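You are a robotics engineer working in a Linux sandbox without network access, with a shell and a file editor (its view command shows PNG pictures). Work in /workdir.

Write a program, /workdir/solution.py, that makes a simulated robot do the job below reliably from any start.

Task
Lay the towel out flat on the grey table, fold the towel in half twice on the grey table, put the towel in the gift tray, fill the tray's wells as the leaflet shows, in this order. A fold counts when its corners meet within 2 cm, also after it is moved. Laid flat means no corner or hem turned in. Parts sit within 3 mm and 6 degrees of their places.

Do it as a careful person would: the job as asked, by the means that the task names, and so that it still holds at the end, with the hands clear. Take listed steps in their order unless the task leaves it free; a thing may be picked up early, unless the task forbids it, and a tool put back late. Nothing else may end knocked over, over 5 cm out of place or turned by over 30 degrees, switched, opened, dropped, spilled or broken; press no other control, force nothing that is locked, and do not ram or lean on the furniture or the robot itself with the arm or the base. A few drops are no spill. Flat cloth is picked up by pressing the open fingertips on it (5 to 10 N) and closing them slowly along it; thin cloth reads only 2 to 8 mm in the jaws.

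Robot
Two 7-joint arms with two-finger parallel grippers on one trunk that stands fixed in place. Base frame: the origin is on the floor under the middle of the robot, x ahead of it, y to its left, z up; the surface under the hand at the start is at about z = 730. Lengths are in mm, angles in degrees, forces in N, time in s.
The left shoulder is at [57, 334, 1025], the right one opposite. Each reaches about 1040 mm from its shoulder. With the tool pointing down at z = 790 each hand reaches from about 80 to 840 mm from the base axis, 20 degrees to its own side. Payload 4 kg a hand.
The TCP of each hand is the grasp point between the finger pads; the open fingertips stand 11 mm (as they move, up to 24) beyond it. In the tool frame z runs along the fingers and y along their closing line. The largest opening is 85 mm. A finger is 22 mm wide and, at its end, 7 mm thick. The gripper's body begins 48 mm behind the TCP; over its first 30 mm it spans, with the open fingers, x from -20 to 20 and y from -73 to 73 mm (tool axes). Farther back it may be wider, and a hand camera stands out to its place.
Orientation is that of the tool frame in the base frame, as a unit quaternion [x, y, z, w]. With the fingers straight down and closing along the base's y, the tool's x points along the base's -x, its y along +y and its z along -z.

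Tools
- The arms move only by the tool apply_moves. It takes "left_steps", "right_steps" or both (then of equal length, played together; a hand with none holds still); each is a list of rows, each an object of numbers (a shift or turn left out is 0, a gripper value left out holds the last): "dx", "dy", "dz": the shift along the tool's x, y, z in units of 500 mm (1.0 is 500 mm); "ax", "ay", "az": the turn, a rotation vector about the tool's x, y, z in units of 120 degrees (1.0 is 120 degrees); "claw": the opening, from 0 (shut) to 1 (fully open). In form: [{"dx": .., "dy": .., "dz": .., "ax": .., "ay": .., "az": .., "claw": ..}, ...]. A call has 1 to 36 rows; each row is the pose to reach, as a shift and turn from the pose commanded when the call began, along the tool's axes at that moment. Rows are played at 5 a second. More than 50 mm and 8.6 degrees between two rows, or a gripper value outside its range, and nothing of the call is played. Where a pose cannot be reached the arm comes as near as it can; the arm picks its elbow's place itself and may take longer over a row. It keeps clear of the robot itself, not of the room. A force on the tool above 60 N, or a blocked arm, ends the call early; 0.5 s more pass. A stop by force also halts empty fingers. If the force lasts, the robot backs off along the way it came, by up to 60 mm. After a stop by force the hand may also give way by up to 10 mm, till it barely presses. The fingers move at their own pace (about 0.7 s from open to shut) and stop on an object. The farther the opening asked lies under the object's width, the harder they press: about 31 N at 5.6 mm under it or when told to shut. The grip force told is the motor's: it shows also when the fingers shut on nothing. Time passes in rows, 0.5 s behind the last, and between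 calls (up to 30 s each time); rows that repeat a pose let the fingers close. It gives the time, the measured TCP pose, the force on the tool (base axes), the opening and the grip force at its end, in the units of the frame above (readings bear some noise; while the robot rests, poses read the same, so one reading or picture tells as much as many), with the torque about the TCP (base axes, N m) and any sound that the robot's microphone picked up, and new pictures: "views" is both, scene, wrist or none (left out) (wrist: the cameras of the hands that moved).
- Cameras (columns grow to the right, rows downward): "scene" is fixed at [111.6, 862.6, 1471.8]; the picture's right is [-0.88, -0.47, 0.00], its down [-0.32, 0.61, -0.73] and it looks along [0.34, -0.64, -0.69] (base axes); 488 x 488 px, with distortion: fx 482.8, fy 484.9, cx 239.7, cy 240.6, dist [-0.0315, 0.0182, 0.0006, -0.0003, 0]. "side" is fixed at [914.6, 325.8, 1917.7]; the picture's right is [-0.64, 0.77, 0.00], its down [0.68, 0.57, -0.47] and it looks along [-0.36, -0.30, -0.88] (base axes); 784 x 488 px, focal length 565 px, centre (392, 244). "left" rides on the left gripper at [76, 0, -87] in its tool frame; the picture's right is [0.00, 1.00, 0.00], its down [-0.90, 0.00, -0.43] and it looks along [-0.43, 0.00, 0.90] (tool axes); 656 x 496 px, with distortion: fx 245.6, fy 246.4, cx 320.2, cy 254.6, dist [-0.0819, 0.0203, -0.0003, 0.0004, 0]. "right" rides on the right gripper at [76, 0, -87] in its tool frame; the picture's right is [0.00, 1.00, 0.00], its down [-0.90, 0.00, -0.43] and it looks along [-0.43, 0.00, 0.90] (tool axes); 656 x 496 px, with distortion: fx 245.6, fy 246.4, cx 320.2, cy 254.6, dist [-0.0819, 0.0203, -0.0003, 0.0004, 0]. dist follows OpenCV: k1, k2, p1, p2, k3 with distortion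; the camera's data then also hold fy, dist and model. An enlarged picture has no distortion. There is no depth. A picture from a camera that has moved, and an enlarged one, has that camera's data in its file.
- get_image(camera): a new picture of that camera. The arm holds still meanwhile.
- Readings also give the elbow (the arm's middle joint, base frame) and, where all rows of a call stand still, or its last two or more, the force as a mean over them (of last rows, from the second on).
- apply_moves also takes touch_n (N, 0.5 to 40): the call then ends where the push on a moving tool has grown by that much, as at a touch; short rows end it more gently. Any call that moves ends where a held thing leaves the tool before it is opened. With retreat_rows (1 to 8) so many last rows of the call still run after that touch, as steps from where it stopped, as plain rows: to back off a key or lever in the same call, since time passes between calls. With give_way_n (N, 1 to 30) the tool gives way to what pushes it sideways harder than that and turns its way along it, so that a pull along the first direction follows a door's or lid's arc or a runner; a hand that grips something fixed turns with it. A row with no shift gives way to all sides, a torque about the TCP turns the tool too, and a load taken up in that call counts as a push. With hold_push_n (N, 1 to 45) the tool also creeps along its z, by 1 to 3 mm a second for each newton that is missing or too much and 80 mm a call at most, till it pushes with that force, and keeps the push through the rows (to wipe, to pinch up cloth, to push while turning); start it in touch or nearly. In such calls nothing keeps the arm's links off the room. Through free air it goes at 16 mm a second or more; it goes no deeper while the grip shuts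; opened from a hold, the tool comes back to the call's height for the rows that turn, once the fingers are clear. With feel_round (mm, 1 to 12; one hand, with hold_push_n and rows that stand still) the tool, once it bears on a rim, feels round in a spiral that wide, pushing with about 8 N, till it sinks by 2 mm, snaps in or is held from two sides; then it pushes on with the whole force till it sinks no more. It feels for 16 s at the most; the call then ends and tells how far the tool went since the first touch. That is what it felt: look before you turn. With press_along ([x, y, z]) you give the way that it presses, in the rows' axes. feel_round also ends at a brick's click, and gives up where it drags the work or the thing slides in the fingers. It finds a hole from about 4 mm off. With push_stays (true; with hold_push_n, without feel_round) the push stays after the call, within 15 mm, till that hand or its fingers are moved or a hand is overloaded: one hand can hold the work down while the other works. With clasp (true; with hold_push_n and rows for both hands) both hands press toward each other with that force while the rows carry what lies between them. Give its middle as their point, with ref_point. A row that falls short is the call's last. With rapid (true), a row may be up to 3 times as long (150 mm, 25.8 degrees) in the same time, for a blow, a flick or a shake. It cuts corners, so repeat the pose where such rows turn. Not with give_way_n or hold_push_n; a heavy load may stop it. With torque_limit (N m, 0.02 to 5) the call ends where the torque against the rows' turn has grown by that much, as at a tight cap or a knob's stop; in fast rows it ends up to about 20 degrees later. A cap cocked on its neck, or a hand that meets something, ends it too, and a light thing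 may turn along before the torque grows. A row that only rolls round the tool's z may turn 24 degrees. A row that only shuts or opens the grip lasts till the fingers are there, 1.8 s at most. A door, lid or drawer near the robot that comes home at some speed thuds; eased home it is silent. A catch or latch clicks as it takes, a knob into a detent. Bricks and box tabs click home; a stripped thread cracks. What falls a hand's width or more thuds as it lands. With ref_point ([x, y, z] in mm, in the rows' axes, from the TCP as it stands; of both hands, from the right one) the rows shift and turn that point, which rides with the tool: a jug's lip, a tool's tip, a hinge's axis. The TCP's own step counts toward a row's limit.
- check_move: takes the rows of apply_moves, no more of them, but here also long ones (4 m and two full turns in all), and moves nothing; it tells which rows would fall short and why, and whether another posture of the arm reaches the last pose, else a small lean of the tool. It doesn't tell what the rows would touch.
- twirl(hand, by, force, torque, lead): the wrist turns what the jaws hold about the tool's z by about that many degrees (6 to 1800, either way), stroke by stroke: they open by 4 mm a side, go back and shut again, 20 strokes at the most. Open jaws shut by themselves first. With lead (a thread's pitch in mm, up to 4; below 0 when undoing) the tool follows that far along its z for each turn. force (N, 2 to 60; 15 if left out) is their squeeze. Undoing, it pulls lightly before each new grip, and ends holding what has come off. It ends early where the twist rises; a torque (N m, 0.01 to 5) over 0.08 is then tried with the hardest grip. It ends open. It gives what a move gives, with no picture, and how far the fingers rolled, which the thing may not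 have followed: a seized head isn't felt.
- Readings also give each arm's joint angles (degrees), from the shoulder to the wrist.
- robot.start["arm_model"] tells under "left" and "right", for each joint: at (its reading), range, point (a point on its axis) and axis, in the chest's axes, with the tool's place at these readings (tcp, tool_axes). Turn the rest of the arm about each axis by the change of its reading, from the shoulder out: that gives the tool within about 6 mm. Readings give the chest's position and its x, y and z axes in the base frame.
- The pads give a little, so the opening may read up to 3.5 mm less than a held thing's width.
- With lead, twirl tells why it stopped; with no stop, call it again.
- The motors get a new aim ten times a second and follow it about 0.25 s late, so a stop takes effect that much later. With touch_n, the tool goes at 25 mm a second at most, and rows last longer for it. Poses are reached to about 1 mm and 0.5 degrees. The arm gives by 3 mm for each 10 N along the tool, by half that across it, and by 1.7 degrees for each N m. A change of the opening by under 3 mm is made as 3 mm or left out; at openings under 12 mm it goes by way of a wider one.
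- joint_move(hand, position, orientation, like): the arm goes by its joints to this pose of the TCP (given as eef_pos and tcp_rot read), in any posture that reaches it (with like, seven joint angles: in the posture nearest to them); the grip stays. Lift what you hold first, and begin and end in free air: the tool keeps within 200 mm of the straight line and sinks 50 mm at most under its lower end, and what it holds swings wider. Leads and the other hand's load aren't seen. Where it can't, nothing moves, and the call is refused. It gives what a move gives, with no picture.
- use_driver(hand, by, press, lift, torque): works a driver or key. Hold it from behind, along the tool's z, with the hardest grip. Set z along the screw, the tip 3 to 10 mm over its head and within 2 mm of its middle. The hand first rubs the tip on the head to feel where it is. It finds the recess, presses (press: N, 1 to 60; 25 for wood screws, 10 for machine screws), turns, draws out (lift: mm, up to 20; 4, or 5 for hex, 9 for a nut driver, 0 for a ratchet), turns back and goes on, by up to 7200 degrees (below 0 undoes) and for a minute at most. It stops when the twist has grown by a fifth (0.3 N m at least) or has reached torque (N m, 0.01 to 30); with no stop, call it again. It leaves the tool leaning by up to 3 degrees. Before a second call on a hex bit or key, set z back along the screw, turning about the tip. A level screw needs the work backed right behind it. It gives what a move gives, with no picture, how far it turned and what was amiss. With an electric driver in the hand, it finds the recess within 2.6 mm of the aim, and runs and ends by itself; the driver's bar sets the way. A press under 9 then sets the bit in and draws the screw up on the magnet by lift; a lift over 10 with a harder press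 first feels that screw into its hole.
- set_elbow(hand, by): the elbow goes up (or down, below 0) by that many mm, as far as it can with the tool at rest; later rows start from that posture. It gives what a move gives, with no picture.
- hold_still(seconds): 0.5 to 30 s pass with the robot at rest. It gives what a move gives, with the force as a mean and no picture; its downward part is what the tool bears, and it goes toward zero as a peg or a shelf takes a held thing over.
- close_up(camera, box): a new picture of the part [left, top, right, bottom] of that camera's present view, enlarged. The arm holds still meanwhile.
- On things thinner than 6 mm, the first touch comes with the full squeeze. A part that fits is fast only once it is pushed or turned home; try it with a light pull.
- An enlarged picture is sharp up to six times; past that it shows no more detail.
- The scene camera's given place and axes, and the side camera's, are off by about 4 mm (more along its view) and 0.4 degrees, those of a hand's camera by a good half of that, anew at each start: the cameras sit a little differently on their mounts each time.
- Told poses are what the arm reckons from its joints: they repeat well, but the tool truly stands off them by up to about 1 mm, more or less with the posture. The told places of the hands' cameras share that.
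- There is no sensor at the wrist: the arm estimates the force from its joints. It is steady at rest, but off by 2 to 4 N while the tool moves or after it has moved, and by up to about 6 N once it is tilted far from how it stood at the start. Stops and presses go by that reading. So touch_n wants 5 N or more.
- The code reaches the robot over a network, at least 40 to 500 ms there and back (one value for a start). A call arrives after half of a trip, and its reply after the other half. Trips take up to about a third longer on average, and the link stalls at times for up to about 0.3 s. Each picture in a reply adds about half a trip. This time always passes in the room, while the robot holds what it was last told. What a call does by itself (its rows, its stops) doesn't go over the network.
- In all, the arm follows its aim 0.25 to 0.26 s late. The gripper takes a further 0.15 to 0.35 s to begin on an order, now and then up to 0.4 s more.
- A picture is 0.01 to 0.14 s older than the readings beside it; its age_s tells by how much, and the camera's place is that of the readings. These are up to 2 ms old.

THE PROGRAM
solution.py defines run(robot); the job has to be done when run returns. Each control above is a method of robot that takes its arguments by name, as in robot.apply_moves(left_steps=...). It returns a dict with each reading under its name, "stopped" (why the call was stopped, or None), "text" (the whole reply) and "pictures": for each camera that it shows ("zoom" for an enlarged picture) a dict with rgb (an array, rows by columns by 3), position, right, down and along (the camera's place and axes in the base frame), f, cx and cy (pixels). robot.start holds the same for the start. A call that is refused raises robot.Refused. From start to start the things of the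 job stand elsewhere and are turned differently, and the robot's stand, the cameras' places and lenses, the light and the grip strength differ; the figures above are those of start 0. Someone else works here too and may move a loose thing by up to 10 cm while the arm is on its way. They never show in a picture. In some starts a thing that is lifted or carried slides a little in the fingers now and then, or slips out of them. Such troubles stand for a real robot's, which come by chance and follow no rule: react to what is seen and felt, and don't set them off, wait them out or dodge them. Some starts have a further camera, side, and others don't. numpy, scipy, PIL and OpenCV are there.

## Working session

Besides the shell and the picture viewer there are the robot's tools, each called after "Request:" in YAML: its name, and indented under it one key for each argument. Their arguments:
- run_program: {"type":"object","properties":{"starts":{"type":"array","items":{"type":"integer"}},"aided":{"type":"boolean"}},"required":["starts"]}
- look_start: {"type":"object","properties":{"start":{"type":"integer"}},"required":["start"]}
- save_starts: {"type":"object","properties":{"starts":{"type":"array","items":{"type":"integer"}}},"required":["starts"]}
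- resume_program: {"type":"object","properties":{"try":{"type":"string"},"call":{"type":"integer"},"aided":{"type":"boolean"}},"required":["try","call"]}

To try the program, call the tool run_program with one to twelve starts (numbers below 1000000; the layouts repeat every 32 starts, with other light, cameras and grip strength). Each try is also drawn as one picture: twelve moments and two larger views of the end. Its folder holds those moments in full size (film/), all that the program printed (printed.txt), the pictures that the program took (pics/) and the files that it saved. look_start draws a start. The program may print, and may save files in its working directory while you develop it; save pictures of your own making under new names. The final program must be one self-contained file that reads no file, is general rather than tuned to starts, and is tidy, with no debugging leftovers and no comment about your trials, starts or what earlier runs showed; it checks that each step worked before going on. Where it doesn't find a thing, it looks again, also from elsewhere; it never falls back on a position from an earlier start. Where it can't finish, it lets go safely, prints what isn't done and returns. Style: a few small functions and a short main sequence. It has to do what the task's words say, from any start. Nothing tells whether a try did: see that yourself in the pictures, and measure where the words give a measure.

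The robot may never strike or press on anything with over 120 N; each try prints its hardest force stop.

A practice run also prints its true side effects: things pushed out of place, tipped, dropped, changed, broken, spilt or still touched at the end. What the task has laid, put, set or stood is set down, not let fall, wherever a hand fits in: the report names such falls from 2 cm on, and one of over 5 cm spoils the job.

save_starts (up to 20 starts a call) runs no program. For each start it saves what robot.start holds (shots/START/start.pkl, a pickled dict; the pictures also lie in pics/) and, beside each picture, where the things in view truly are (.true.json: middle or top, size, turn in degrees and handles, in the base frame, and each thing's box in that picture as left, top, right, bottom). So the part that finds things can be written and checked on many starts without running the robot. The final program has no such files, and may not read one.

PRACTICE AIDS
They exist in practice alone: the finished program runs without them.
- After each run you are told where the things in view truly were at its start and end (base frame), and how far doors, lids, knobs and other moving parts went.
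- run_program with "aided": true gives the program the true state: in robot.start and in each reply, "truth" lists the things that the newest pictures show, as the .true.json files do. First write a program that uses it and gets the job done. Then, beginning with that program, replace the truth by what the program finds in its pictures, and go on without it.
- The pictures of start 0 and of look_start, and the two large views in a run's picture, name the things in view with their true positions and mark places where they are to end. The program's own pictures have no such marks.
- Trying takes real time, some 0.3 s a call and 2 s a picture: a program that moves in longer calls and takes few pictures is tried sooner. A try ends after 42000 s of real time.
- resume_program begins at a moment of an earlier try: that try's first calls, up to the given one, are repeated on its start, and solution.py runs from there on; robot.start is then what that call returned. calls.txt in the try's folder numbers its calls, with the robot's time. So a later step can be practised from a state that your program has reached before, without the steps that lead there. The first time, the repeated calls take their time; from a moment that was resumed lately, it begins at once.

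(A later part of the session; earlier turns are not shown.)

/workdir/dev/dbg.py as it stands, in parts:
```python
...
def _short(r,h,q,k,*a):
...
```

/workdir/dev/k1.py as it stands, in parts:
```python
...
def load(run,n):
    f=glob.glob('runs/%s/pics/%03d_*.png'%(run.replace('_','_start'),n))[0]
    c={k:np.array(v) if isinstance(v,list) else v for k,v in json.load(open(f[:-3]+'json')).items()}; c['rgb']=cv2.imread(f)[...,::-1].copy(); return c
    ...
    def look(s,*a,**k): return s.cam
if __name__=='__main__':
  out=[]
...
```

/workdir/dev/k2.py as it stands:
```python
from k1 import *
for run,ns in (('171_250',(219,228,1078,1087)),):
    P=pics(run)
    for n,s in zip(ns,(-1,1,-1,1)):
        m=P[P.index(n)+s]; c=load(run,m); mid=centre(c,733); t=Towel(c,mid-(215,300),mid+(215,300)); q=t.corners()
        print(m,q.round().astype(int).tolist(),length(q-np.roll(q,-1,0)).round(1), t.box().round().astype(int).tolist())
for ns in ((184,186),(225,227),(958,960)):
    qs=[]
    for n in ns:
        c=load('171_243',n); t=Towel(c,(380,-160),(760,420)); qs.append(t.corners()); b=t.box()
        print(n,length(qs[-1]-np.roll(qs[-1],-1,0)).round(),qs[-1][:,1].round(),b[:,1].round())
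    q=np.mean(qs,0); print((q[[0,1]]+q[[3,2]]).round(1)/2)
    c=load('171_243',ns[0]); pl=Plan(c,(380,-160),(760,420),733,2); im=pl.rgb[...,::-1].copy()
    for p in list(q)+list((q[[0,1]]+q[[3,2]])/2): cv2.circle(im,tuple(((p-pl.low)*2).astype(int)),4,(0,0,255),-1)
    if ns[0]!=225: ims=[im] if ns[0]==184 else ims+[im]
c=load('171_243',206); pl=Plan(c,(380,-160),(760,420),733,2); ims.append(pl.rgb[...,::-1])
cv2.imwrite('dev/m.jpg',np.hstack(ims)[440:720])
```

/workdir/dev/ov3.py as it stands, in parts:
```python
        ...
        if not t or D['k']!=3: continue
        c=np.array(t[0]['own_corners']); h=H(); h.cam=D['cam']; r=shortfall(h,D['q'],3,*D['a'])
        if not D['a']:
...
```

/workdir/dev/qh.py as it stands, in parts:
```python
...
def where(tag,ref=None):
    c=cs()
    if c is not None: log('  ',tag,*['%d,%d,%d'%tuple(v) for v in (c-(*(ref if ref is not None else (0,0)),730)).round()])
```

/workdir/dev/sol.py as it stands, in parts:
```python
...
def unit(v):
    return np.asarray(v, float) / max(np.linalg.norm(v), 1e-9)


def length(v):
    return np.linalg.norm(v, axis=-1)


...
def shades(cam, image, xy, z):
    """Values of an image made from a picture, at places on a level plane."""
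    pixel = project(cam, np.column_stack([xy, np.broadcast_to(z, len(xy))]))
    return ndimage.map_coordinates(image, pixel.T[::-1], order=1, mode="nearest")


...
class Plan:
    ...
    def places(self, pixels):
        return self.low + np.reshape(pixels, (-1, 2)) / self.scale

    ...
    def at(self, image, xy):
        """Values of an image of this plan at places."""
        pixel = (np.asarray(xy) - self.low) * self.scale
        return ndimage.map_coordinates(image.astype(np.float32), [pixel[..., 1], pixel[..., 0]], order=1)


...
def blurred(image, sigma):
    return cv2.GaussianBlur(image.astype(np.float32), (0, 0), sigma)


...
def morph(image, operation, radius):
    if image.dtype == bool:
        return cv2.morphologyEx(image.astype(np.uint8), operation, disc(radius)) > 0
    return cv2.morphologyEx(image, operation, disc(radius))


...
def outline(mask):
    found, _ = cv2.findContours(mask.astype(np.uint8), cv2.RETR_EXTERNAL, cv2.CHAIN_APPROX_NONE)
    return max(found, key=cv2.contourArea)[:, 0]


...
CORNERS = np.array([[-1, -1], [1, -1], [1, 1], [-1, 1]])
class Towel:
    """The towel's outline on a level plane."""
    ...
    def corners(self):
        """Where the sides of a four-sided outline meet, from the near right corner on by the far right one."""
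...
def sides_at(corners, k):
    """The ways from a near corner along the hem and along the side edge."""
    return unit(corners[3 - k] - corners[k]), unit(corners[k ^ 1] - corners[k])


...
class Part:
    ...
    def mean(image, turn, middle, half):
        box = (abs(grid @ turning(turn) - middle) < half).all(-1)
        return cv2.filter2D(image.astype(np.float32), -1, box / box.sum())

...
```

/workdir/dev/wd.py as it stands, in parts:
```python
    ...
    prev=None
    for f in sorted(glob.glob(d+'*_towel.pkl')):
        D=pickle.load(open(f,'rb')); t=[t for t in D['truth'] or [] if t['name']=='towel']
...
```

View /workdir/dev/m.jpg

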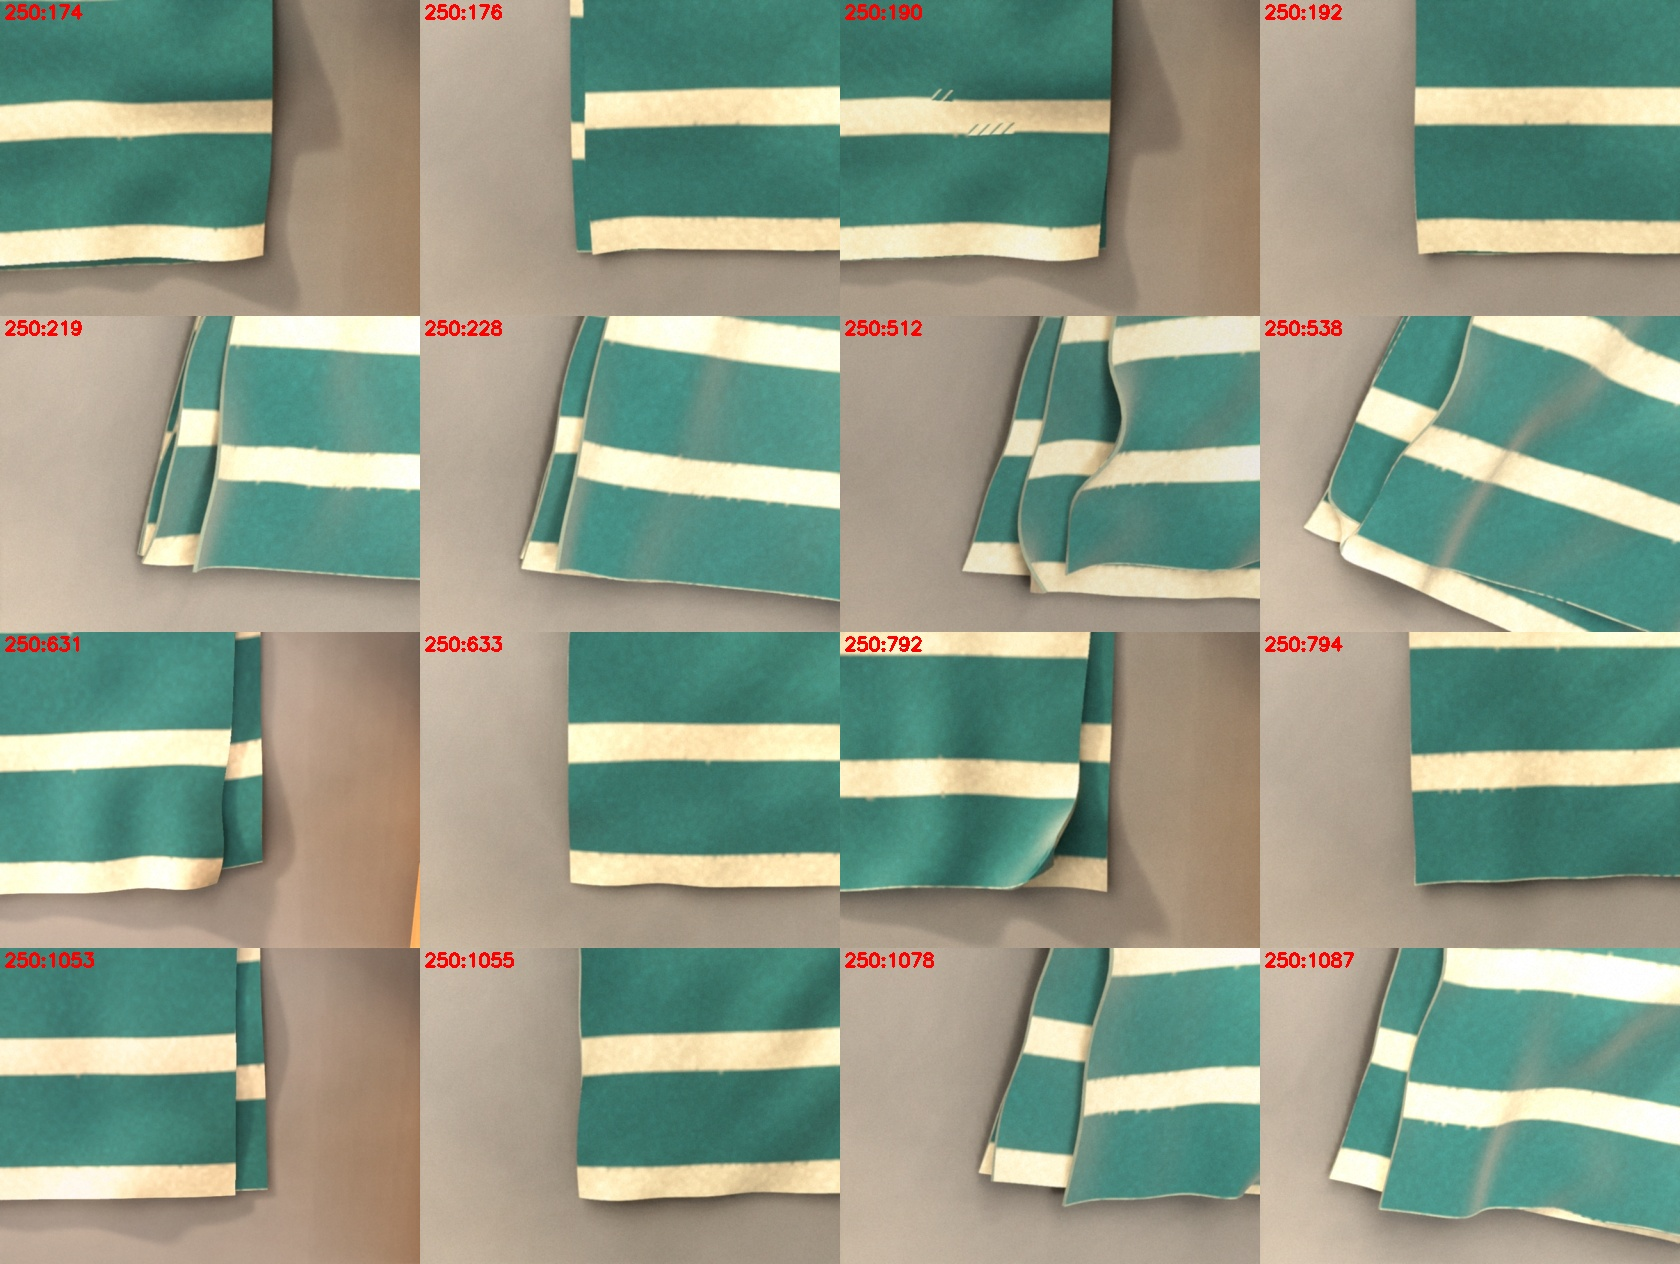

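```bash
cd /workdir && python3 dev/k2.py; grep -n "def snap\|def _see\|def _short" -A7 dev/dbg.py | cut -c1-220| head -40; ls runs/169_start225/*.pkl | tail -14 | xargs -n1 basename | tr '\n' ' '
```

```text
217 [[320, 37], [533, 24], [542, 172], [331, 187]] [213.4 148.1 211.2 150.5] [[320, 38], [532, 23], [542, 173], [331, 187]]
232 [[316, 46], [527, 24], [543, 171], [332, 192]] [212.1 147.7 212.8 146.8] [[316, 46], [526, 22], [543, 172], [333, 196]]
1076 [[325, 28], [536, 26], [541, 174], [323, 190]] [210.7 148.5 218.7 161.3] [[318, 29], [532, 18], [541, 177], [326, 188]]
1093 [[311, 55], [520, 26], [543, 172], [324, 204]] [210.4 147.9 221.4 149.3] [[308, 49], [524, 23], [543, 178], [327, 205]]
184 [299. 401. 289. 405.] [-68. -64. 337. 336.] [-67. -65. 337. 335.]
186 [299. 411. 295. 403.] [-68. -65. 346. 335.] [-69. -67. 338. 336.]
[[417.1  133.6 ]
 [712.65 138.5 ]]
225 [296. 402. 289. 400.] [-76. -76. 326. 324.] [-78. -77. 326. 325.]
227 [296. 406. 293. 400.] [-76. -78. 328. 324.] [-79. -79. 327. 327.]
[[419.3  123.9 ]
 [712.85 125.2 ]]
958 [295. 411. 298. 406.] [-72. -70. 341. 333.] [-72. -72. 333. 333.]
960 [297. 414. 298. 405.] [-72. -71. 344. 333.] [-71. -71. 333. 333.]
[[409.5  130.55]
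 [706.5  135.95]]
15:def snap(name,P=None,size=700,cam='scene'):
16-    if P is None: r=D.robot.get_image(camera=cam); p=r['pictures'][cam]
17-    else:
18-        if not hasattr(D,cam): setattr(D,cam,D.robot.get_image(camera=cam)['pictures'][cam])
19-        c=getattr(D,cam); px=project(c,np.array(P,float)); H,W=c['rgb'].shape[:2]
20-        s=min(size*c['f']/((np.array(P)-c['position'])@c['along'])/2,W/2-1); sy=s*H/W
21-        x=np.clip(px[0],s,W-s-1);y=np.clip(px[1],sy,H-sy-1)
22-        r=D.robot.close_up(camera=cam,box=[int(v) for v in(x-s,y-sy,x+s,y+sy)]); p=r['pictures']['zoom']
--
68:def _short(r,h,q,k,*a):
69-    cam=D.zoom; name=keep('short',cam=cam,q=q,k=k,a=a)
70-    z=(a or [733])[0]; inward,along=sides_at(q,k); u,v=np.meshgrid(np.arange(-16,72,.5),np.arange(-24,62,.5)); P=q[k]+np.outer(v,inward)+np.outer(u,along)
71-    rgb=np.dstack([shades(cam,cam['rgb'][...,c],P,z).reshape(u.shape) for c in(2,1,0)]); im=rgb.copy(); cv2.putText(im,'%.1f %.1f'%tuple(r[:2]),(10,160),0,.5,(0,128,255),2); cv2.imwrite(name+'.png',im)
72-    c,_=tcorners(); t=''
73-    if c is not None:
74-        c=c[length(c[:,:2]-r[2])<70]; c=c[np.argsort(-c[:,2])]; t=' '.join('%d,%d,%d'%((p[:2]-r[2])@along,(p[:2]-r[2])@inward,p[2]-730) for p in c)
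75-        if len(c)>2: t+=' max %d'%max(length(a-b) for a in c for b in c)
s20_towel.pkl s21_towel.pkl s22_short.pkl s23_short.pkl s24_towel.pkl s25_short.pkl s26_short.pkl s27_short.pkl s28_towel.pkl s29_towel.pkl s30_short.pkl s31_short.pkl s32_short.pkl s33_towel.pkl 
```

View /workdir/dev/m.jpg

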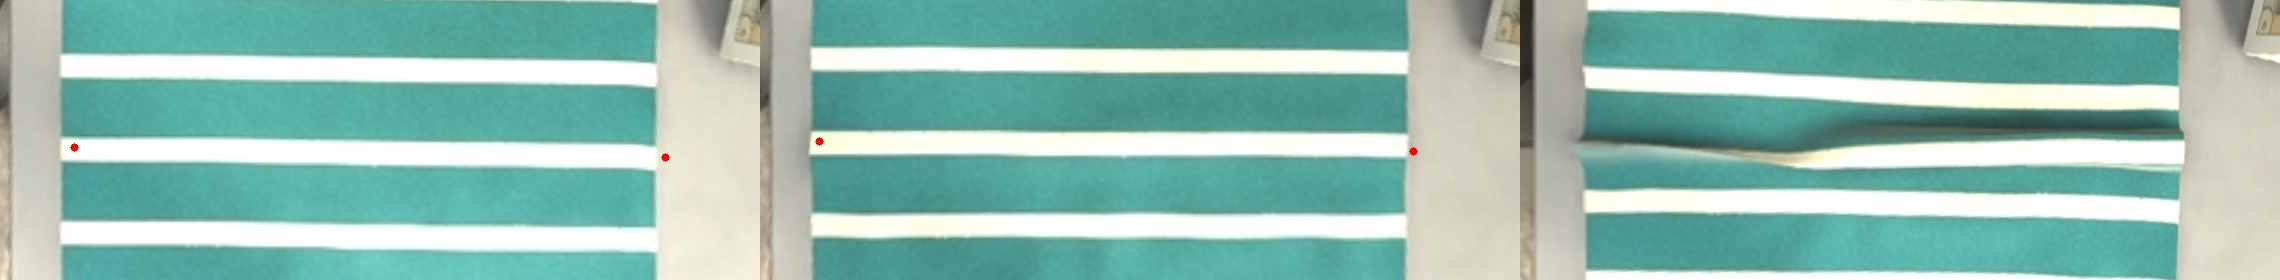

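```bash
cd /workdir && cat > dev/k3.py <<'E'
from k1 import *
import copy
def midline(t):
    b=copy.copy(t); b.ring=t.plan.places(outline(t.body)); q=b.corners()
    right,left=q[[0,1]],q[[3,2]]; way=unit((left-right).sum(0))
    st=[np.subtract(*[t.plan.at(t.plan.rgb[...,0],np.linspace(*hem,40)[4:-4]+s*out*way).mean() for out in (6,19)]) for hem,s in((left,1),(right,-1))]
    return (right+left)/2+6.2*np.sign(st[0]-st[1])*way,st,way
W=[]
for d in sorted(glob.glob('runs/1[56]?_start*/')):
    prev=None
    for f in sorted(glob.glob(d+'*_towel.pkl')):
        D=pickle.load(open(f,'rb')); t=[t for t in D.get('truth') or [] if t['name']=='towel']
        if not t: continue
        c=np.array(t[0]['own_corners']); cam=D['cam']; sp=max(length(a-b) for a in c for b in c); zc=cam['position'][2]
        if sp>490 and zc>1195:
            m=c.mean(0)[:2]; T=Towel(cam,m-(190,270),m+(190,270))
            if T.mask is None or T.share<.9: continue
            e,st,way=midline(T); q=T.corners(); e0=(q[[0,1]]+q[[3,2]])/2
            cc=c[(c[:,:2]@CORNERS.T).argmax(0),:2]; tr=(cc[[0,1]]+cc[[3,2]])/2
            cur=np.array([(e0-tr)@way,(e-tr)@way,st])
            if prev is None: prev=cur
            else: print(d[5:-1],'old',((cur+prev)[0]/2).round(1),'new',((cur+prev)[1]/2).round(1),cur[2].round()); prev=None
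        elif sp<60 and 1145<zc<1175:
            m=c.mean(0)[:2]+(100,-70); T=Towel(cam,m-(160,160),m+(160,160))
            if T.mask is None: continue
            q=T.corners(); inward=sides_at(q,3)[0]; v=(c[:,:2]-q[3])@inward
            W.append('%s %s w %.0f %.0f max %d  v %s'%(d[5:-1],f[-13:-10],length(q[0]-q[3]),length(q[1]-q[2]),sp,(v-v.min())[np.argsort(c[:,2])].round().astype(int)))
print('\n'.join(W))
for n in (184,186,225,227):
    t=Towel(load('171_243',n),(380,-160),(760,420)); print(midline(t)[:2])
E
time python3 dev/k3.py 2>&1 | sed 's/_start/_/' 
```

```text
159_200 old [-0.5  2.4] new [0.3 3.6] [52.  4.]
159_203 old [-1.4  0.8] new [-0.8  1.8] [48. -7.]
159_210 old [-1.1  0.2] new [-0.1 -0.1] [52.  3.]
159_216 old [ 0.9 -6.3] new [ 1.6 -5.1] [48.  1.]
159_217 old [ 0.4 -1.6] new [ 0.6 -0.5] [44.  2.]
159_218 old [ 0.  -0.4] new [ 0.4 -0.4] [48. -0.]
159_219 old [-0.8  1.7] new [-0.5  2.8] [75.  3.]
159_222 old [-1.3  5.8] new [-0.2  5.9] [62.  6.]
159_34 old [0.1 0.1] new [1.6 1.8] [25. -1.]
159_34 old [-0.7  3.8] new [-3.9  1.4] [-17. 114.]
159_74 old [-0.9  1.4] new [-0.4  1.5] [52.  1.]
159_76 old [3.7 1.4] new [-1.4 -4.3] [36.  7.]
159_76 old [ 0.8 -4.3] new [ 1.2 -3.8] [36.  2.]
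159_83 old [1.3 1.2] new [2.5 2. ] [72.  1.]
166_223 old [2.  0.3] new [3.2 0.5] [ 65. -21.]
166_223 old [1.8 0.2] new [3. 1.] [ 61. -13.]
166_224 old [-1.2  0.3] new [-0.5  0.4] [57.  3.]
166_225 old [ 0.6 -2.1] new [ 1.  -1.7] [61.  4.]
166_226 old [-0.8 -0.4] new [-0.3  0.3] [45.  3.]
166_227 old [-0.1  2.1] new [0.5 3.2] [68.  9.]
166_228 old [ 0.9 -1.2] new [ 1.4 -0.5] [51. -2.]
166_228 old [ 2.1 -1. ] new [ 2.7 -0.2] [60.  9.]
166_229 old [5.7 2. ] new [6.2 3.1] [45.  1.]
166_231 old [ 0.7 -4.2] new [ 0.9 -4. ] [-5. 71.]
166_232 old [ 0.5 -0.5] new [0.7 0.3] [52. -3.]
166_233 old [-1.6 -2.9] new [-0.8 -0.6] [66.  1.]
166_235 old [-0.4  0.4] new [0.  1.2] [71. -2.]
169_223 old [ 1.4 -0.9] new [ 1.6 -0.1] [62.  3.]
169_225 old [1.2 0.8] new [1.4 0.6] [61.  2.]
169_227 old [-1.1  0.5] new [-0.1  1.2] [50. 11.]
169_228 old [-0.4  0. ] new [-1.   0.2] [-57.  90.]
169_229 old [ 2.2 -0.6] new [2.7 0.4] [28.  2.]
169_230 old [1.3 3.2] new [1.8 4.1] [78.  2.]
169_234 old [-0.5  0.8] new [-0.   1.6] [45.  2.]
169_236 old [-0.6  0.9] new [0.7 1.1] [34.  1.]
169_237 old [-0.3  2.1] new [0.4 2.6] [62.  1.]
169_238 old [-1.2  1.6] new [0.3 3.2] [31.  5.]
169_238 old [ 1.6 -3.4] new [ 2.4 -3.2] [30.  6.]
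169_239 old [-0.7 -0.4] new [0.2 0.6] [66. -0.]
169_239 old [-0.8 -0.7] new [0.3 0. ] [66.  0.]
169_239 old [-0.  -0.6] new [0.7 0.2] [68.  0.]
169_240 old [-0.6 -1.2] new [-0.2 -0.7] [67.  2.]
152_216 s01 w 152 146 max 24  v [ 0  1  0 19]
153_216 s01 w 152 146 max 24  v [ 0  1  0 19]
154_216 s01 w 152 146 max 24  v [ 0  1  0 19]
155_216 s01 w 152 146 max 24  v [ 0  1  0 19]
157_222 s01 w 146 155 max 16  v [14 12  8  0]
158_216 s01 w 152 146 max 24  v [ 0  1  0 19]
159_200 s24 w 153 149 max 19  v [ 1  0  1 15]
159_200 s31 w 154 150 max 13  v [ 6  5  0 11]
159_203 s30 w 156 146 max 26  v [ 0 25  1 14]
159_203 s37 w 152 146 max 18  v [ 0  0 17  3]
159_203 s40 w 151 146 max 18  v [ 0  0 17  3]
159_210 s30 w 152 146 max 12  v [ 6  0  0 11]
159_210 s34 w 149 145 max 7  v [6 0 1 3]
159_216 s26 w 152 148 max 27  v [19  8  5  0]
159_216 s29 w 151 149 max 29  v [23 10  7  0]
159_217 s19 w 155 149 max 24  v [ 1 10  0 17]
159_217 s25 w 154 149 max 18  v [11  1  0 10]
159_217 s35 w 156 142 max 47  v [ 0 30 34 16]
159_218 s18 w 150 148 max 11  v [11  7  0  6]
159_218 s21 w 148 148 max 9  v [9 5 0 4]
159_219 s17 w 152 147 max 14  v [ 2  4 10  0]
159_219 s20 w 154 147 max 13  v [3 4 8 0]
159_222 s25 w 150 148 max 34  v [ 2  4  0 31]
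159_222 s33 w 148 148 max 26  v [ 5  6  0 23]
159_74 s18 w 152 146 max 15  v [ 6  2  0 12]
159_74 s22 w 153 146 max 11  v [7 2 0 9]
159_76 s32 w 151 149 max 15  v [0 0 1 7]
159_76 s36 w 155 149 max 13  v [8 8 0 7]
159_83 s17 w 148 148 max 12  v [ 0  8 11  4]
159_83 s20 w 147 148 max 11  v [ 0 11  8  2]
160_83 s01 w 147 148 max 11  v [ 0 11  8  2]
161_83 s01 w 147 148 max 11  v [ 0 11  8  2]
162_83 s01 w 147 148 max 11  v [ 0 11  8  2]
163_83 s01 w 147 148 max 11  v [ 0 11  8  2]
166_224 s22 w 147 148 max 20  v [ 0  2  6 14]
166_224 s26 w 149 149 max 13  v [2 3 0 3]
166_225 s18 w 153 146 max 19  v [ 6  4 14  0]
166_225 s26 w 159 149 max 22  v [18 16  0 16]
166_226 s18 w 151 145 max 8  v [4 0 3 7]
166_226 s22 w 151 146 max 6  v [4 0 2 5]
166_227 s30 w 155 144 max 33  v [ 9  7  0 16]
166_227 s34 w 155 145 max 33  v [10  9  0 13]
166_228 s17 w 156 143 max 17  v [11 11 12  0]
166_228 s21 w 144 144 max 38  v [ 0 17 33 10]
166_229 s28 w 155 147 max 24  v [ 0 12 15 15]
166_229 s32 w 150 147 max 21  v [ 0 18 20  5]
166_231 s42 w 150 147 max 18  v [ 2  0  1 15]
166_231 s47 w 149 147 max 10  v [3 1 0 6]
166_232 s21 w 155 147 max 14  v [ 7  0  3 11]
166_232 s26 w 152 148 max 11  v [8 0 1 5]
166_233 s18 w 150 151 max 19  v [ 3  0  4 10]
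166_233 s22 w 148 149 max 14  v [7 4 0 1]
166_235 s18 w 153 149 max 17  v [ 8  4  0 13]
166_235 s23 w 152 148 max 13  v [13  9  0  5]
169_223 s15 w 156 148 max 17  v [ 7  0  0 14]
169_223 s19 w 156 148 max 13  v [ 8  2  0 11]
169_225 s24 w 155 154 max 21  v [18 16  0 10]
169_225 s28 w 154 155 max 23  v [ 0 23  5 23]
169_228 s36 w 149 146 max 19  v [ 8 14  0  9]
169_228 s39 w 150 146 max 18  v [ 8 14 10  0]
169_229 s26 w 157 147 max 23  v [10 11  0 22]
169_229 s33 w 155 149 max 31  v [14  0 16 17]
169_230 s21 w 158 142 max 20  v [12 10  0 20]
169_230 s27 w 159 143 max 52  v [ 0 52 15 18]
169_234 s18 w 153 146 max 20  v [ 3  0 15  3]
169_234 s22 w 152 145 max 14  v [4 0 6 1]
169_237 s19 w 152 144 max 13  v [6 5 0 9]
169_237 s22 w 154 143 max 13  v [ 9  7 11  0]
169_240 s20 w 149 152 max 18  v [ 0  5 13  4]
169_240 s24 w 149 151 max 15  v [0 4 2 8]
(array([[416.49513649, 139.84454133],
       [709.45155739, 142.34522797]]), [np.float32(4.755066), np.float32(-2.0302124)])
(array([[418.81128365, 140.19985252],
       [713.02399117, 142.69985252]]), [np.float32(15.194214), np.float32(-4.6412354)])
(array([[418.17756635, 129.94939614],
       [709.80305463, 131.19999886]]), [np.float32(15.065979), np.float32(3.8571167)])
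(array([[421.513675  , 129.70349217],
       [713.9131501 , 131.93719579]]), [np.float32(22.689606), np.float32(-1.1454163)])
real	0m12.482s
user	0m11.725s
sys	0m0.924s
```

```bash
cd /workdir && cat > dev/k4.py <<'E'
from k1 import *
import os
def feats(cam,corners,k,z):
    inward, along = sides_at(corners, k)
    u, v = np.meshgrid(np.arange(-16, 72, .5), np.arange(-24, 62, .5))
    places, inner = corners[k] + np.outer(v, inward) + np.outer(u, along), (v > 15) & (u > 8)
    rgb=np.dstack([shades(cam, blurred(cam["rgb"][..., c], .7), places, z).reshape(u.shape) + 6 for c in (0, 1,2)])
    return rgb
if __name__=='__main__':
  S=[]
  for f in sorted(glob.glob('runs/*/s*_short.pkl')):
    D=pickle.load(open(f,'rb')); t=[t for t in D.get('truth') or [] if t['name']=='towel']
    if not t or 'a' not in D: continue
    c=np.array(t[0]['own_corners']); a=D['a']
    if a and (len(a)<2 or a[1]!=.5): continue
    q,k=D['q'],D['k']; inward,along=sides_at(q,k)
    c=c[length(c[:,:2]-q[k])<80]
    if len(c)!=(4 if a else 2): continue
    c=c[np.argsort(c[:,2])]
    S.append(dict(name=f[5:-10].replace('_start','_'),rgb=feats(D['cam'],q,k,a[0] if a else 733),f1=not a,k=k,mx=max(length(p-r) for p in c for r in c),c=np.column_stack([(c[:,:2]-q[k])@along,(c[:,:2]-q[k])@inward,c[:,2]])))
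  T={'171_246:200':22,'171_246:298':22.7,'171_251:480':28,'171_243:1100':21.6,'171_244:234':14,'171_245:352':15,'171_248:535':18.7,'171_249:343':17}
  for D in pickle.load(open('dev/k1_171.pkl','rb')):
    S.append(dict(name=D['name'],rgb=feats(D['cam'],D['q'],D['k'],D['z']),f1=D['f1'],k=D['k'],mx=T.get(D['name'],-1),c=None))
  pickle.dump(S,open('dev/k4.pkl','wb')); print(len(S),sum(s['f1'] for s in S))
E
python3 dev/k4.py; cat > dev/k5.py <<'E'
from k1 import *
S=pickle.load(open('dev/k4.pkl','rb'))
u, v = np.meshgrid(np.arange(-16, 72, .5), np.arange(-24, 62, .5)); inner=(v > 15) & (u > 8)
def read(rgb,var):
    red,green=rgb[...,0],rgb[...,1]
    tint = np.log(red / green)
    teal = morph(tint < np.percentile(tint[inner], (25, 92)).mean(), cv2.MORPH_OPEN, 1)
    side = np.percentile(np.where(teal, v, v.max()).min(0)[u[0] > 12], 20)
    hem = np.median(np.where(teal, u, u.max()).min(1)[v[:, 0] > side + 15])
    dv, du = np.gradient(blurred(red, 1.5) / np.ptp(np.percentile(red[inner], (25, 92))))
    if var==0: broken = ndimage.binary_opening((abs(dv) > np.maximum(abs(du), .08)) & (u > hem - 9), np.ones((1, 9)))
    else:
        r,th=var
        strong = ndimage.binary_opening((abs(dv) > np.maximum(abs(du), .08)) & (u > hem - 9), np.ones((1, 9)))
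        broken = ndimage.binary_propagation(strong,np.ones((3,3)),(abs(dv) > np.maximum(r*abs(du), th)) & (u > hem - 9))
    sh=[v[broken & part].max(initial=side) - side for part in (u < hem + 20, u > hem + 24)]
    return sh,broken,side,hem
def show(L,var,n=10):
    ims=[]
    for s in L:
        im=np.clip(s['rgb'][...,::-1],0,255).astype(np.uint8).copy(); sh,b,_,_=read(s['rgb'],var); im[b&~ndimage.binary_erosion(b)]=(0,0,255)
        cv2.putText(im,'%d>%d/%d T%d'%(read(s['rgb'],0)[0][0],*sh,s['mx']),(2,166),0,.5,(255,0,255),2); cv2.putText(im,s['name'],(2,12),0,.45,(255,0,0),1); ims.append(im)
    ims+=[0*ims[0]]*(-len(ims)%n); cv2.imwrite('dev/m.jpg',np.vstack([np.hstack(ims[i:i+n]) for i in range(0,len(ims),n)]))
if __name__=='__main__':
  P=[s for s in S if not s['f1'] and s['mx']>0]; mx=np.array([s['mx'] for s in P])
  for var in (0,(1,.08),(1,.05),(1,.035),(.7,.05),(.7,.035),(.5,.05),(.5,.035)):
    R=np.array([read(s['rgb'],var)[0] for s in P]); r=np.maximum(R[:,0],R[:,1]-8)
    print(var,'bad acc',((mx>20)&(r<13.5)).sum(),((mx>20)&(r<=15.5)).sum(),'of',(mx>20).sum(),'good rej',((mx<18)&(r>=13.5)).sum(),((mx<18)&(r>15.5)).sum(),'of',(mx<18).sum(),r[-7:])
    if var==0: r0=r
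  show([s for s,a in zip(P,r0) if s['mx']>20 and a<=15.5][-40:],(.7,.035))
E
python3 dev/k5.py
```

```text
584 252
0 bad acc 19 31 of 117 good rej 31 15 of 102 [11.  11.  11.5 10.  12.   7.5 13. ]
(1, 0.08) bad acc 17 30 of 117 good rej 32 15 of 102 [11.5 11.5 11.5 10.5 13.5  7.5 13.5]
(1, 0.05) bad acc 17 29 of 117 good rej 41 20 of 102 [12.  12.  12.  11.  14.5  8.  15.5]
(1, 0.035) bad acc 15 25 of 117 good rej 43 23 of 102 [12.  12.  12.5 11.5 14.5  8.  26. ]
(0.7, 0.05) bad acc 15 28 of 117 good rej 41 20 of 102 [12.  12.  12.  11.  14.5  8.  15.5]
(0.7, 0.035) bad acc 14 24 of 117 good rej 43 23 of 102 [12.  12.  12.5 11.5 14.5  8.  26. ]
(0.5, 0.05) bad acc 15 27 of 117 good rej 41 20 of 102 [12.  12.  12.  11.  14.5  8.  15.5]
(0.5, 0.035) bad acc 14 23 of 117 good rej 43 23 of 102 [12.  12.  12.5 11.5 14.5  8.5 26. ]
```

View /workdir/dev/m.jpg

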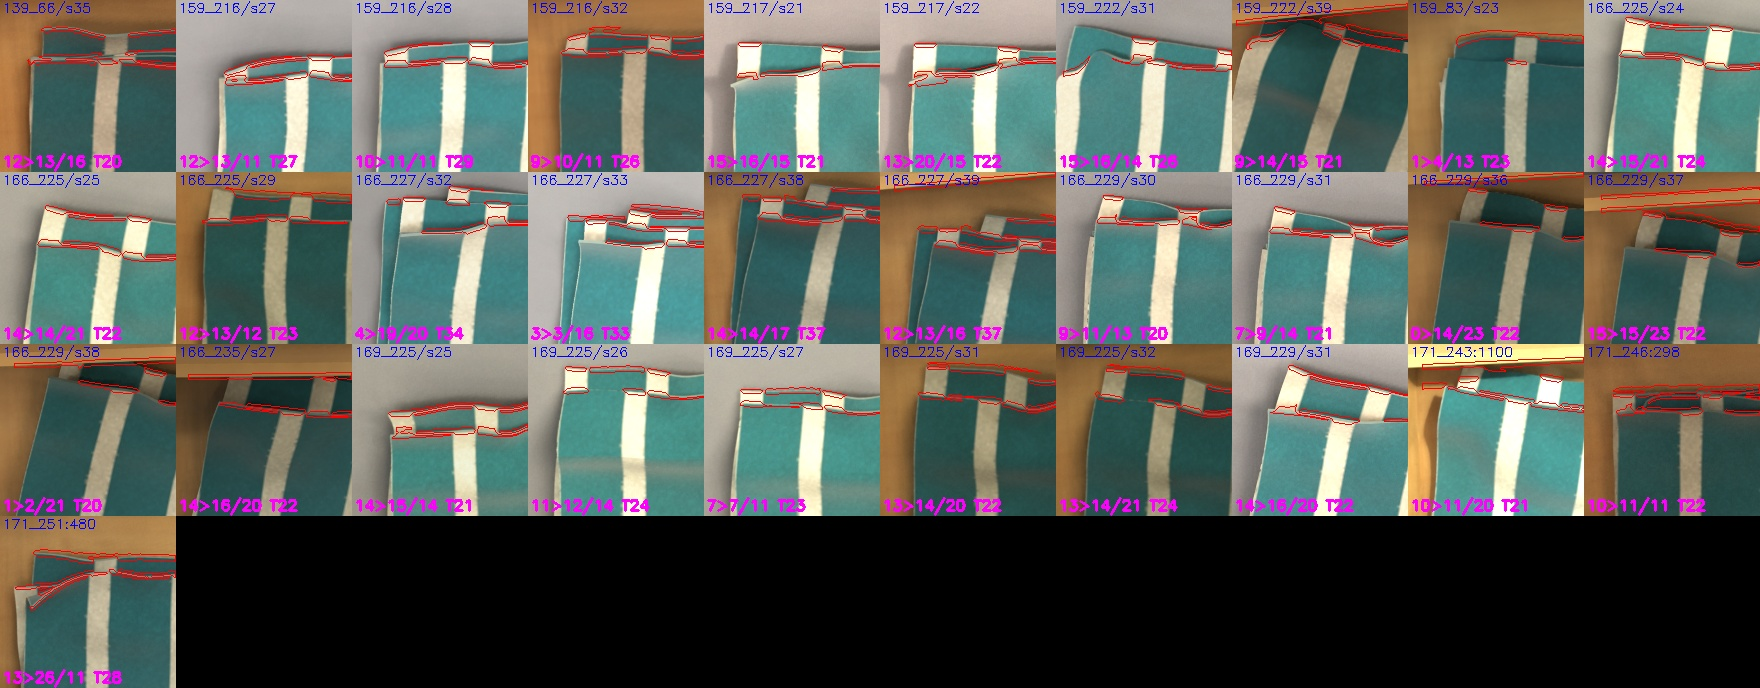

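```bash
cd /workdir && cat > dev/k6.py <<'E'
from k5 import *
var=(.7,.035); L=[]
for s in S:
    a,b=np.array(read(s['rgb'],0)[0]),np.array(read(s['rgb'],var)[0])-1
    if s['f1']:
        if (b-a).max()>2.5 and a.max()<14 or s['name']=='171_246:200': L.append(s)
    else:
        ra,rb=max(a[0],a[1]-8),max(b[0],b[1]-8)
        if rb-ra>2 and ra<15.5 and rb>13.4: L.append(s)
L.sort(key=lambda s:(s['f1'],s['mx'])); print(len(L)); show(L[:60],var)
E
python3 dev/k6.py
```

```text
15
```

View /workdir/dev/m.jpg

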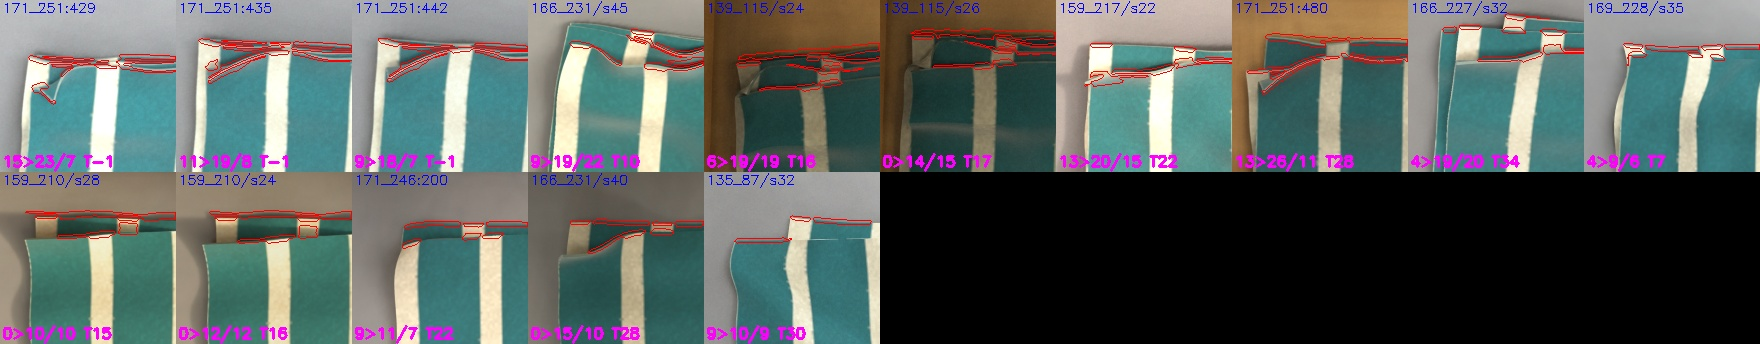

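```bash
cd /workdir && ls -t dev/q*.py | head -3; cat $(ls -t dev/q[0-9]*.py | head -1); for d in runs/170* runs/167* runs/168*; do echo $d; cut -c1-170 $d/log.txt | head -30; done; diff dev/src_169/c_cloth.py src/c_cloth.py | grep -n "rub(" ; cat dev/mkt.sh; cat dev/qh.py
```

```text
dev/q12.py
dev/q11.py
dev/q10.py
def run(robot):
    h=Hands(robot); site=site_of(h,*SITE)
    t=see_towel(h,site)
    for PATH in PATHS:
        tips,_=best_tips(t,-X); take_tips(h,site,t,tips); hang_up(h,site); stretch(h,length(gap_of(h))+5)
        where('hang',(middle_of(h)[0],0))
        gap=gap_of(h); y = max(site.middle[1], min(site.right + 50 + gap[1] / 2, 345))
        lead(h,[(np.array([site.near+x,y]),up,gap,lean) for x,up,lean in PATH],30)
        let_go(h,BOTH); t=on_table(h,site)
        if t.share>.98: break
OLD=((340,315,0),(340,305,0),(340,304,0),(330,295,0),(240,255,0),(150,175,0),(15,25,-12),(-10,14,-15))
NEW=((345,315,0),(345,295,0),(345,285,0),(335,272,0),(200,220,0),(130,165,0),(15,25,-12),(-10,14,-15))
runs/170_start223
runs/167_start230
  311 s01_towel #3 share 0.90 sides [280, 412, 258, 407] blunt 5 open 0.91 
  311   hem 0.72 span 401
  324   pinch l(334,222) lean 0 w 8.4 F 12 r(314,-157) lean 0 w 2.4 F 8
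  328   stretch w 3.3 2.4
  328    hang -14,229,116 -24,-184,111 -12,-202,342 -8,199,331
  328   hang z [115, 110, 342, 331]
  330    p340_305 20,230,71 10,-182,64 -10,-200,296 -8,200,286
  332    p330_295 -10,231,61 -28,-182,55 -11,-200,286 -7,200,276
  333    p285_275 -28,231,43 -41,-182,38 -11,-200,266 -8,200,256
  334    p240_255 -25,230,22 -40,-183,19 -11,-201,247 -8,200,236
  336    p150_175 74,219,1 75,-185,1 -11,-201,167 -7,200,156
  339    p15_25 224,225,1 221,-187,1 -11,-201,18 -11,200,8
  340    p-10_14 238,229,1 247,-186,1 -11,-201,8 -11,200,-2
  347 s05_towel #33 share 0.78 sides [228, 412, 226, 402] blunt 3 open 0.82 
  356   draw_in
  360 s06_towel #37 share 1.00 sides [291, 411, 290, 407] blunt 3 open 1.00 
  360 END real 1332
runs/168_start230
  311 s01_towel #3 share 0.90 sides [280, 412, 258, 408] blunt 5 open 0.91 
  311   hem 0.72 span 401
  324   pinch l(334,222) lean 0 w 7.9 F 12 r(313,-157) lean 0 w 2.4 F 9
  328   stretch w 3.3 2.4
  328    hang -6,230,116 -24,-183,110 -12,-200,344 -10,198,332
  341 s02_towel #16 share 0.71 sides [221, 412, 188, 405] blunt 3 open 0.74 
  349   draw_in
  353 s03_towel #20 share 0.91 sides [281, 411, 261, 408] blunt 5 open 0.91 
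  353   hem 0.72 span 402
  365   pinch l(326,215) lean 0 w 7.9 F 12 r(308,-164) lean 0 w 2.4 F 11
  369   stretch w 3.5 2.4
  369    hang -6,227,113 -22,-186,110 -4,-199,337 -14,212,341
  382 s04_towel #33 share 0.79 sides [235, 413, 225, 408] blunt 3 open 0.82 
  390   draw_in
  394 s05_towel #37 share 1.00 sides [291, 409, 288, 409] blunt 4 open 0.99 
  394 END real 316
54:>     rub(hands, corners[3] + 9 * along + 7 * inward, inward, floor + .3, openings, higher)
75:<             rub(hands, at + 7 * inward, inward, floor + .3, openings, higher)
#!/bin/bash
# towel-only build: mkt.sh attempts passes
cd /workdir; sed "s/, \"filling the wells\": fill_wells//; s/range(8)/range(${1:-3})/" src/f_main.py > dev/cur.py; dev/build.sh dev/cur.py; sed -i "s/for _ in range(40):/for _ in range(${2:-40}):/" solution.py
def site_of(h,tx,ty):
    s=Site.__new__(Site); s.tray=np.array([tx,ty,0.]); s.right=ty+143; s.far=h.free_to=tx+153; s.near=tx-190; s.left=s.right+700
    s.middle=np.array([(s.near+s.far)/2,np.clip(s.right+245,-160,340)]); return s
def cs():
    D.truth=D.robot.get_image(camera='scene').get('truth'); return tcorners()[0]
def fm(h,tag):
    o=[]
    for n in BOTH:
        m=h.measured(n,h.aim[n][3])-h.aim[n]
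        o.append('%s F%s M%s dz%.1f dl%s w%.1f'%(n[0],np.round(h.force(n)).astype(int).tolist(),np.round(h.now[n+'_moment'],2).tolist(),m[2],np.round(m[4:],1).tolist(),h.width(n)))
    log(tag,*o)
def tile(h,n,tag,size=55):
    p=h.aim[n][:2]; cam=h.zoom(n,p-size,p+size,TABLE+10); im=cv2.resize(cam['rgb'][...,::-1],(330,250),interpolation=cv2.INTER_AREA)
    cv2.putText(im,'%s %s'%(tag,n[0]),(5,20),0,.6,(0,0,255),2); D.ims.append(im); T=D.ims+[0*im]*(-len(D.ims)%5)
    cv2.imwrite('m.jpg',np.vstack([np.hstack(T[i:i+5]) for i in range(0,len(T),5)]))
def where(tag,ref=None):
    c=cs()
    if c is not None: log('  ',tag,*['%d,%d,%d'%tuple(v) for v in (c-(*(ref if ref is not None else (0,0)),730)).round()])cut: runs/170_start223/log.txt: No such file or directory
```

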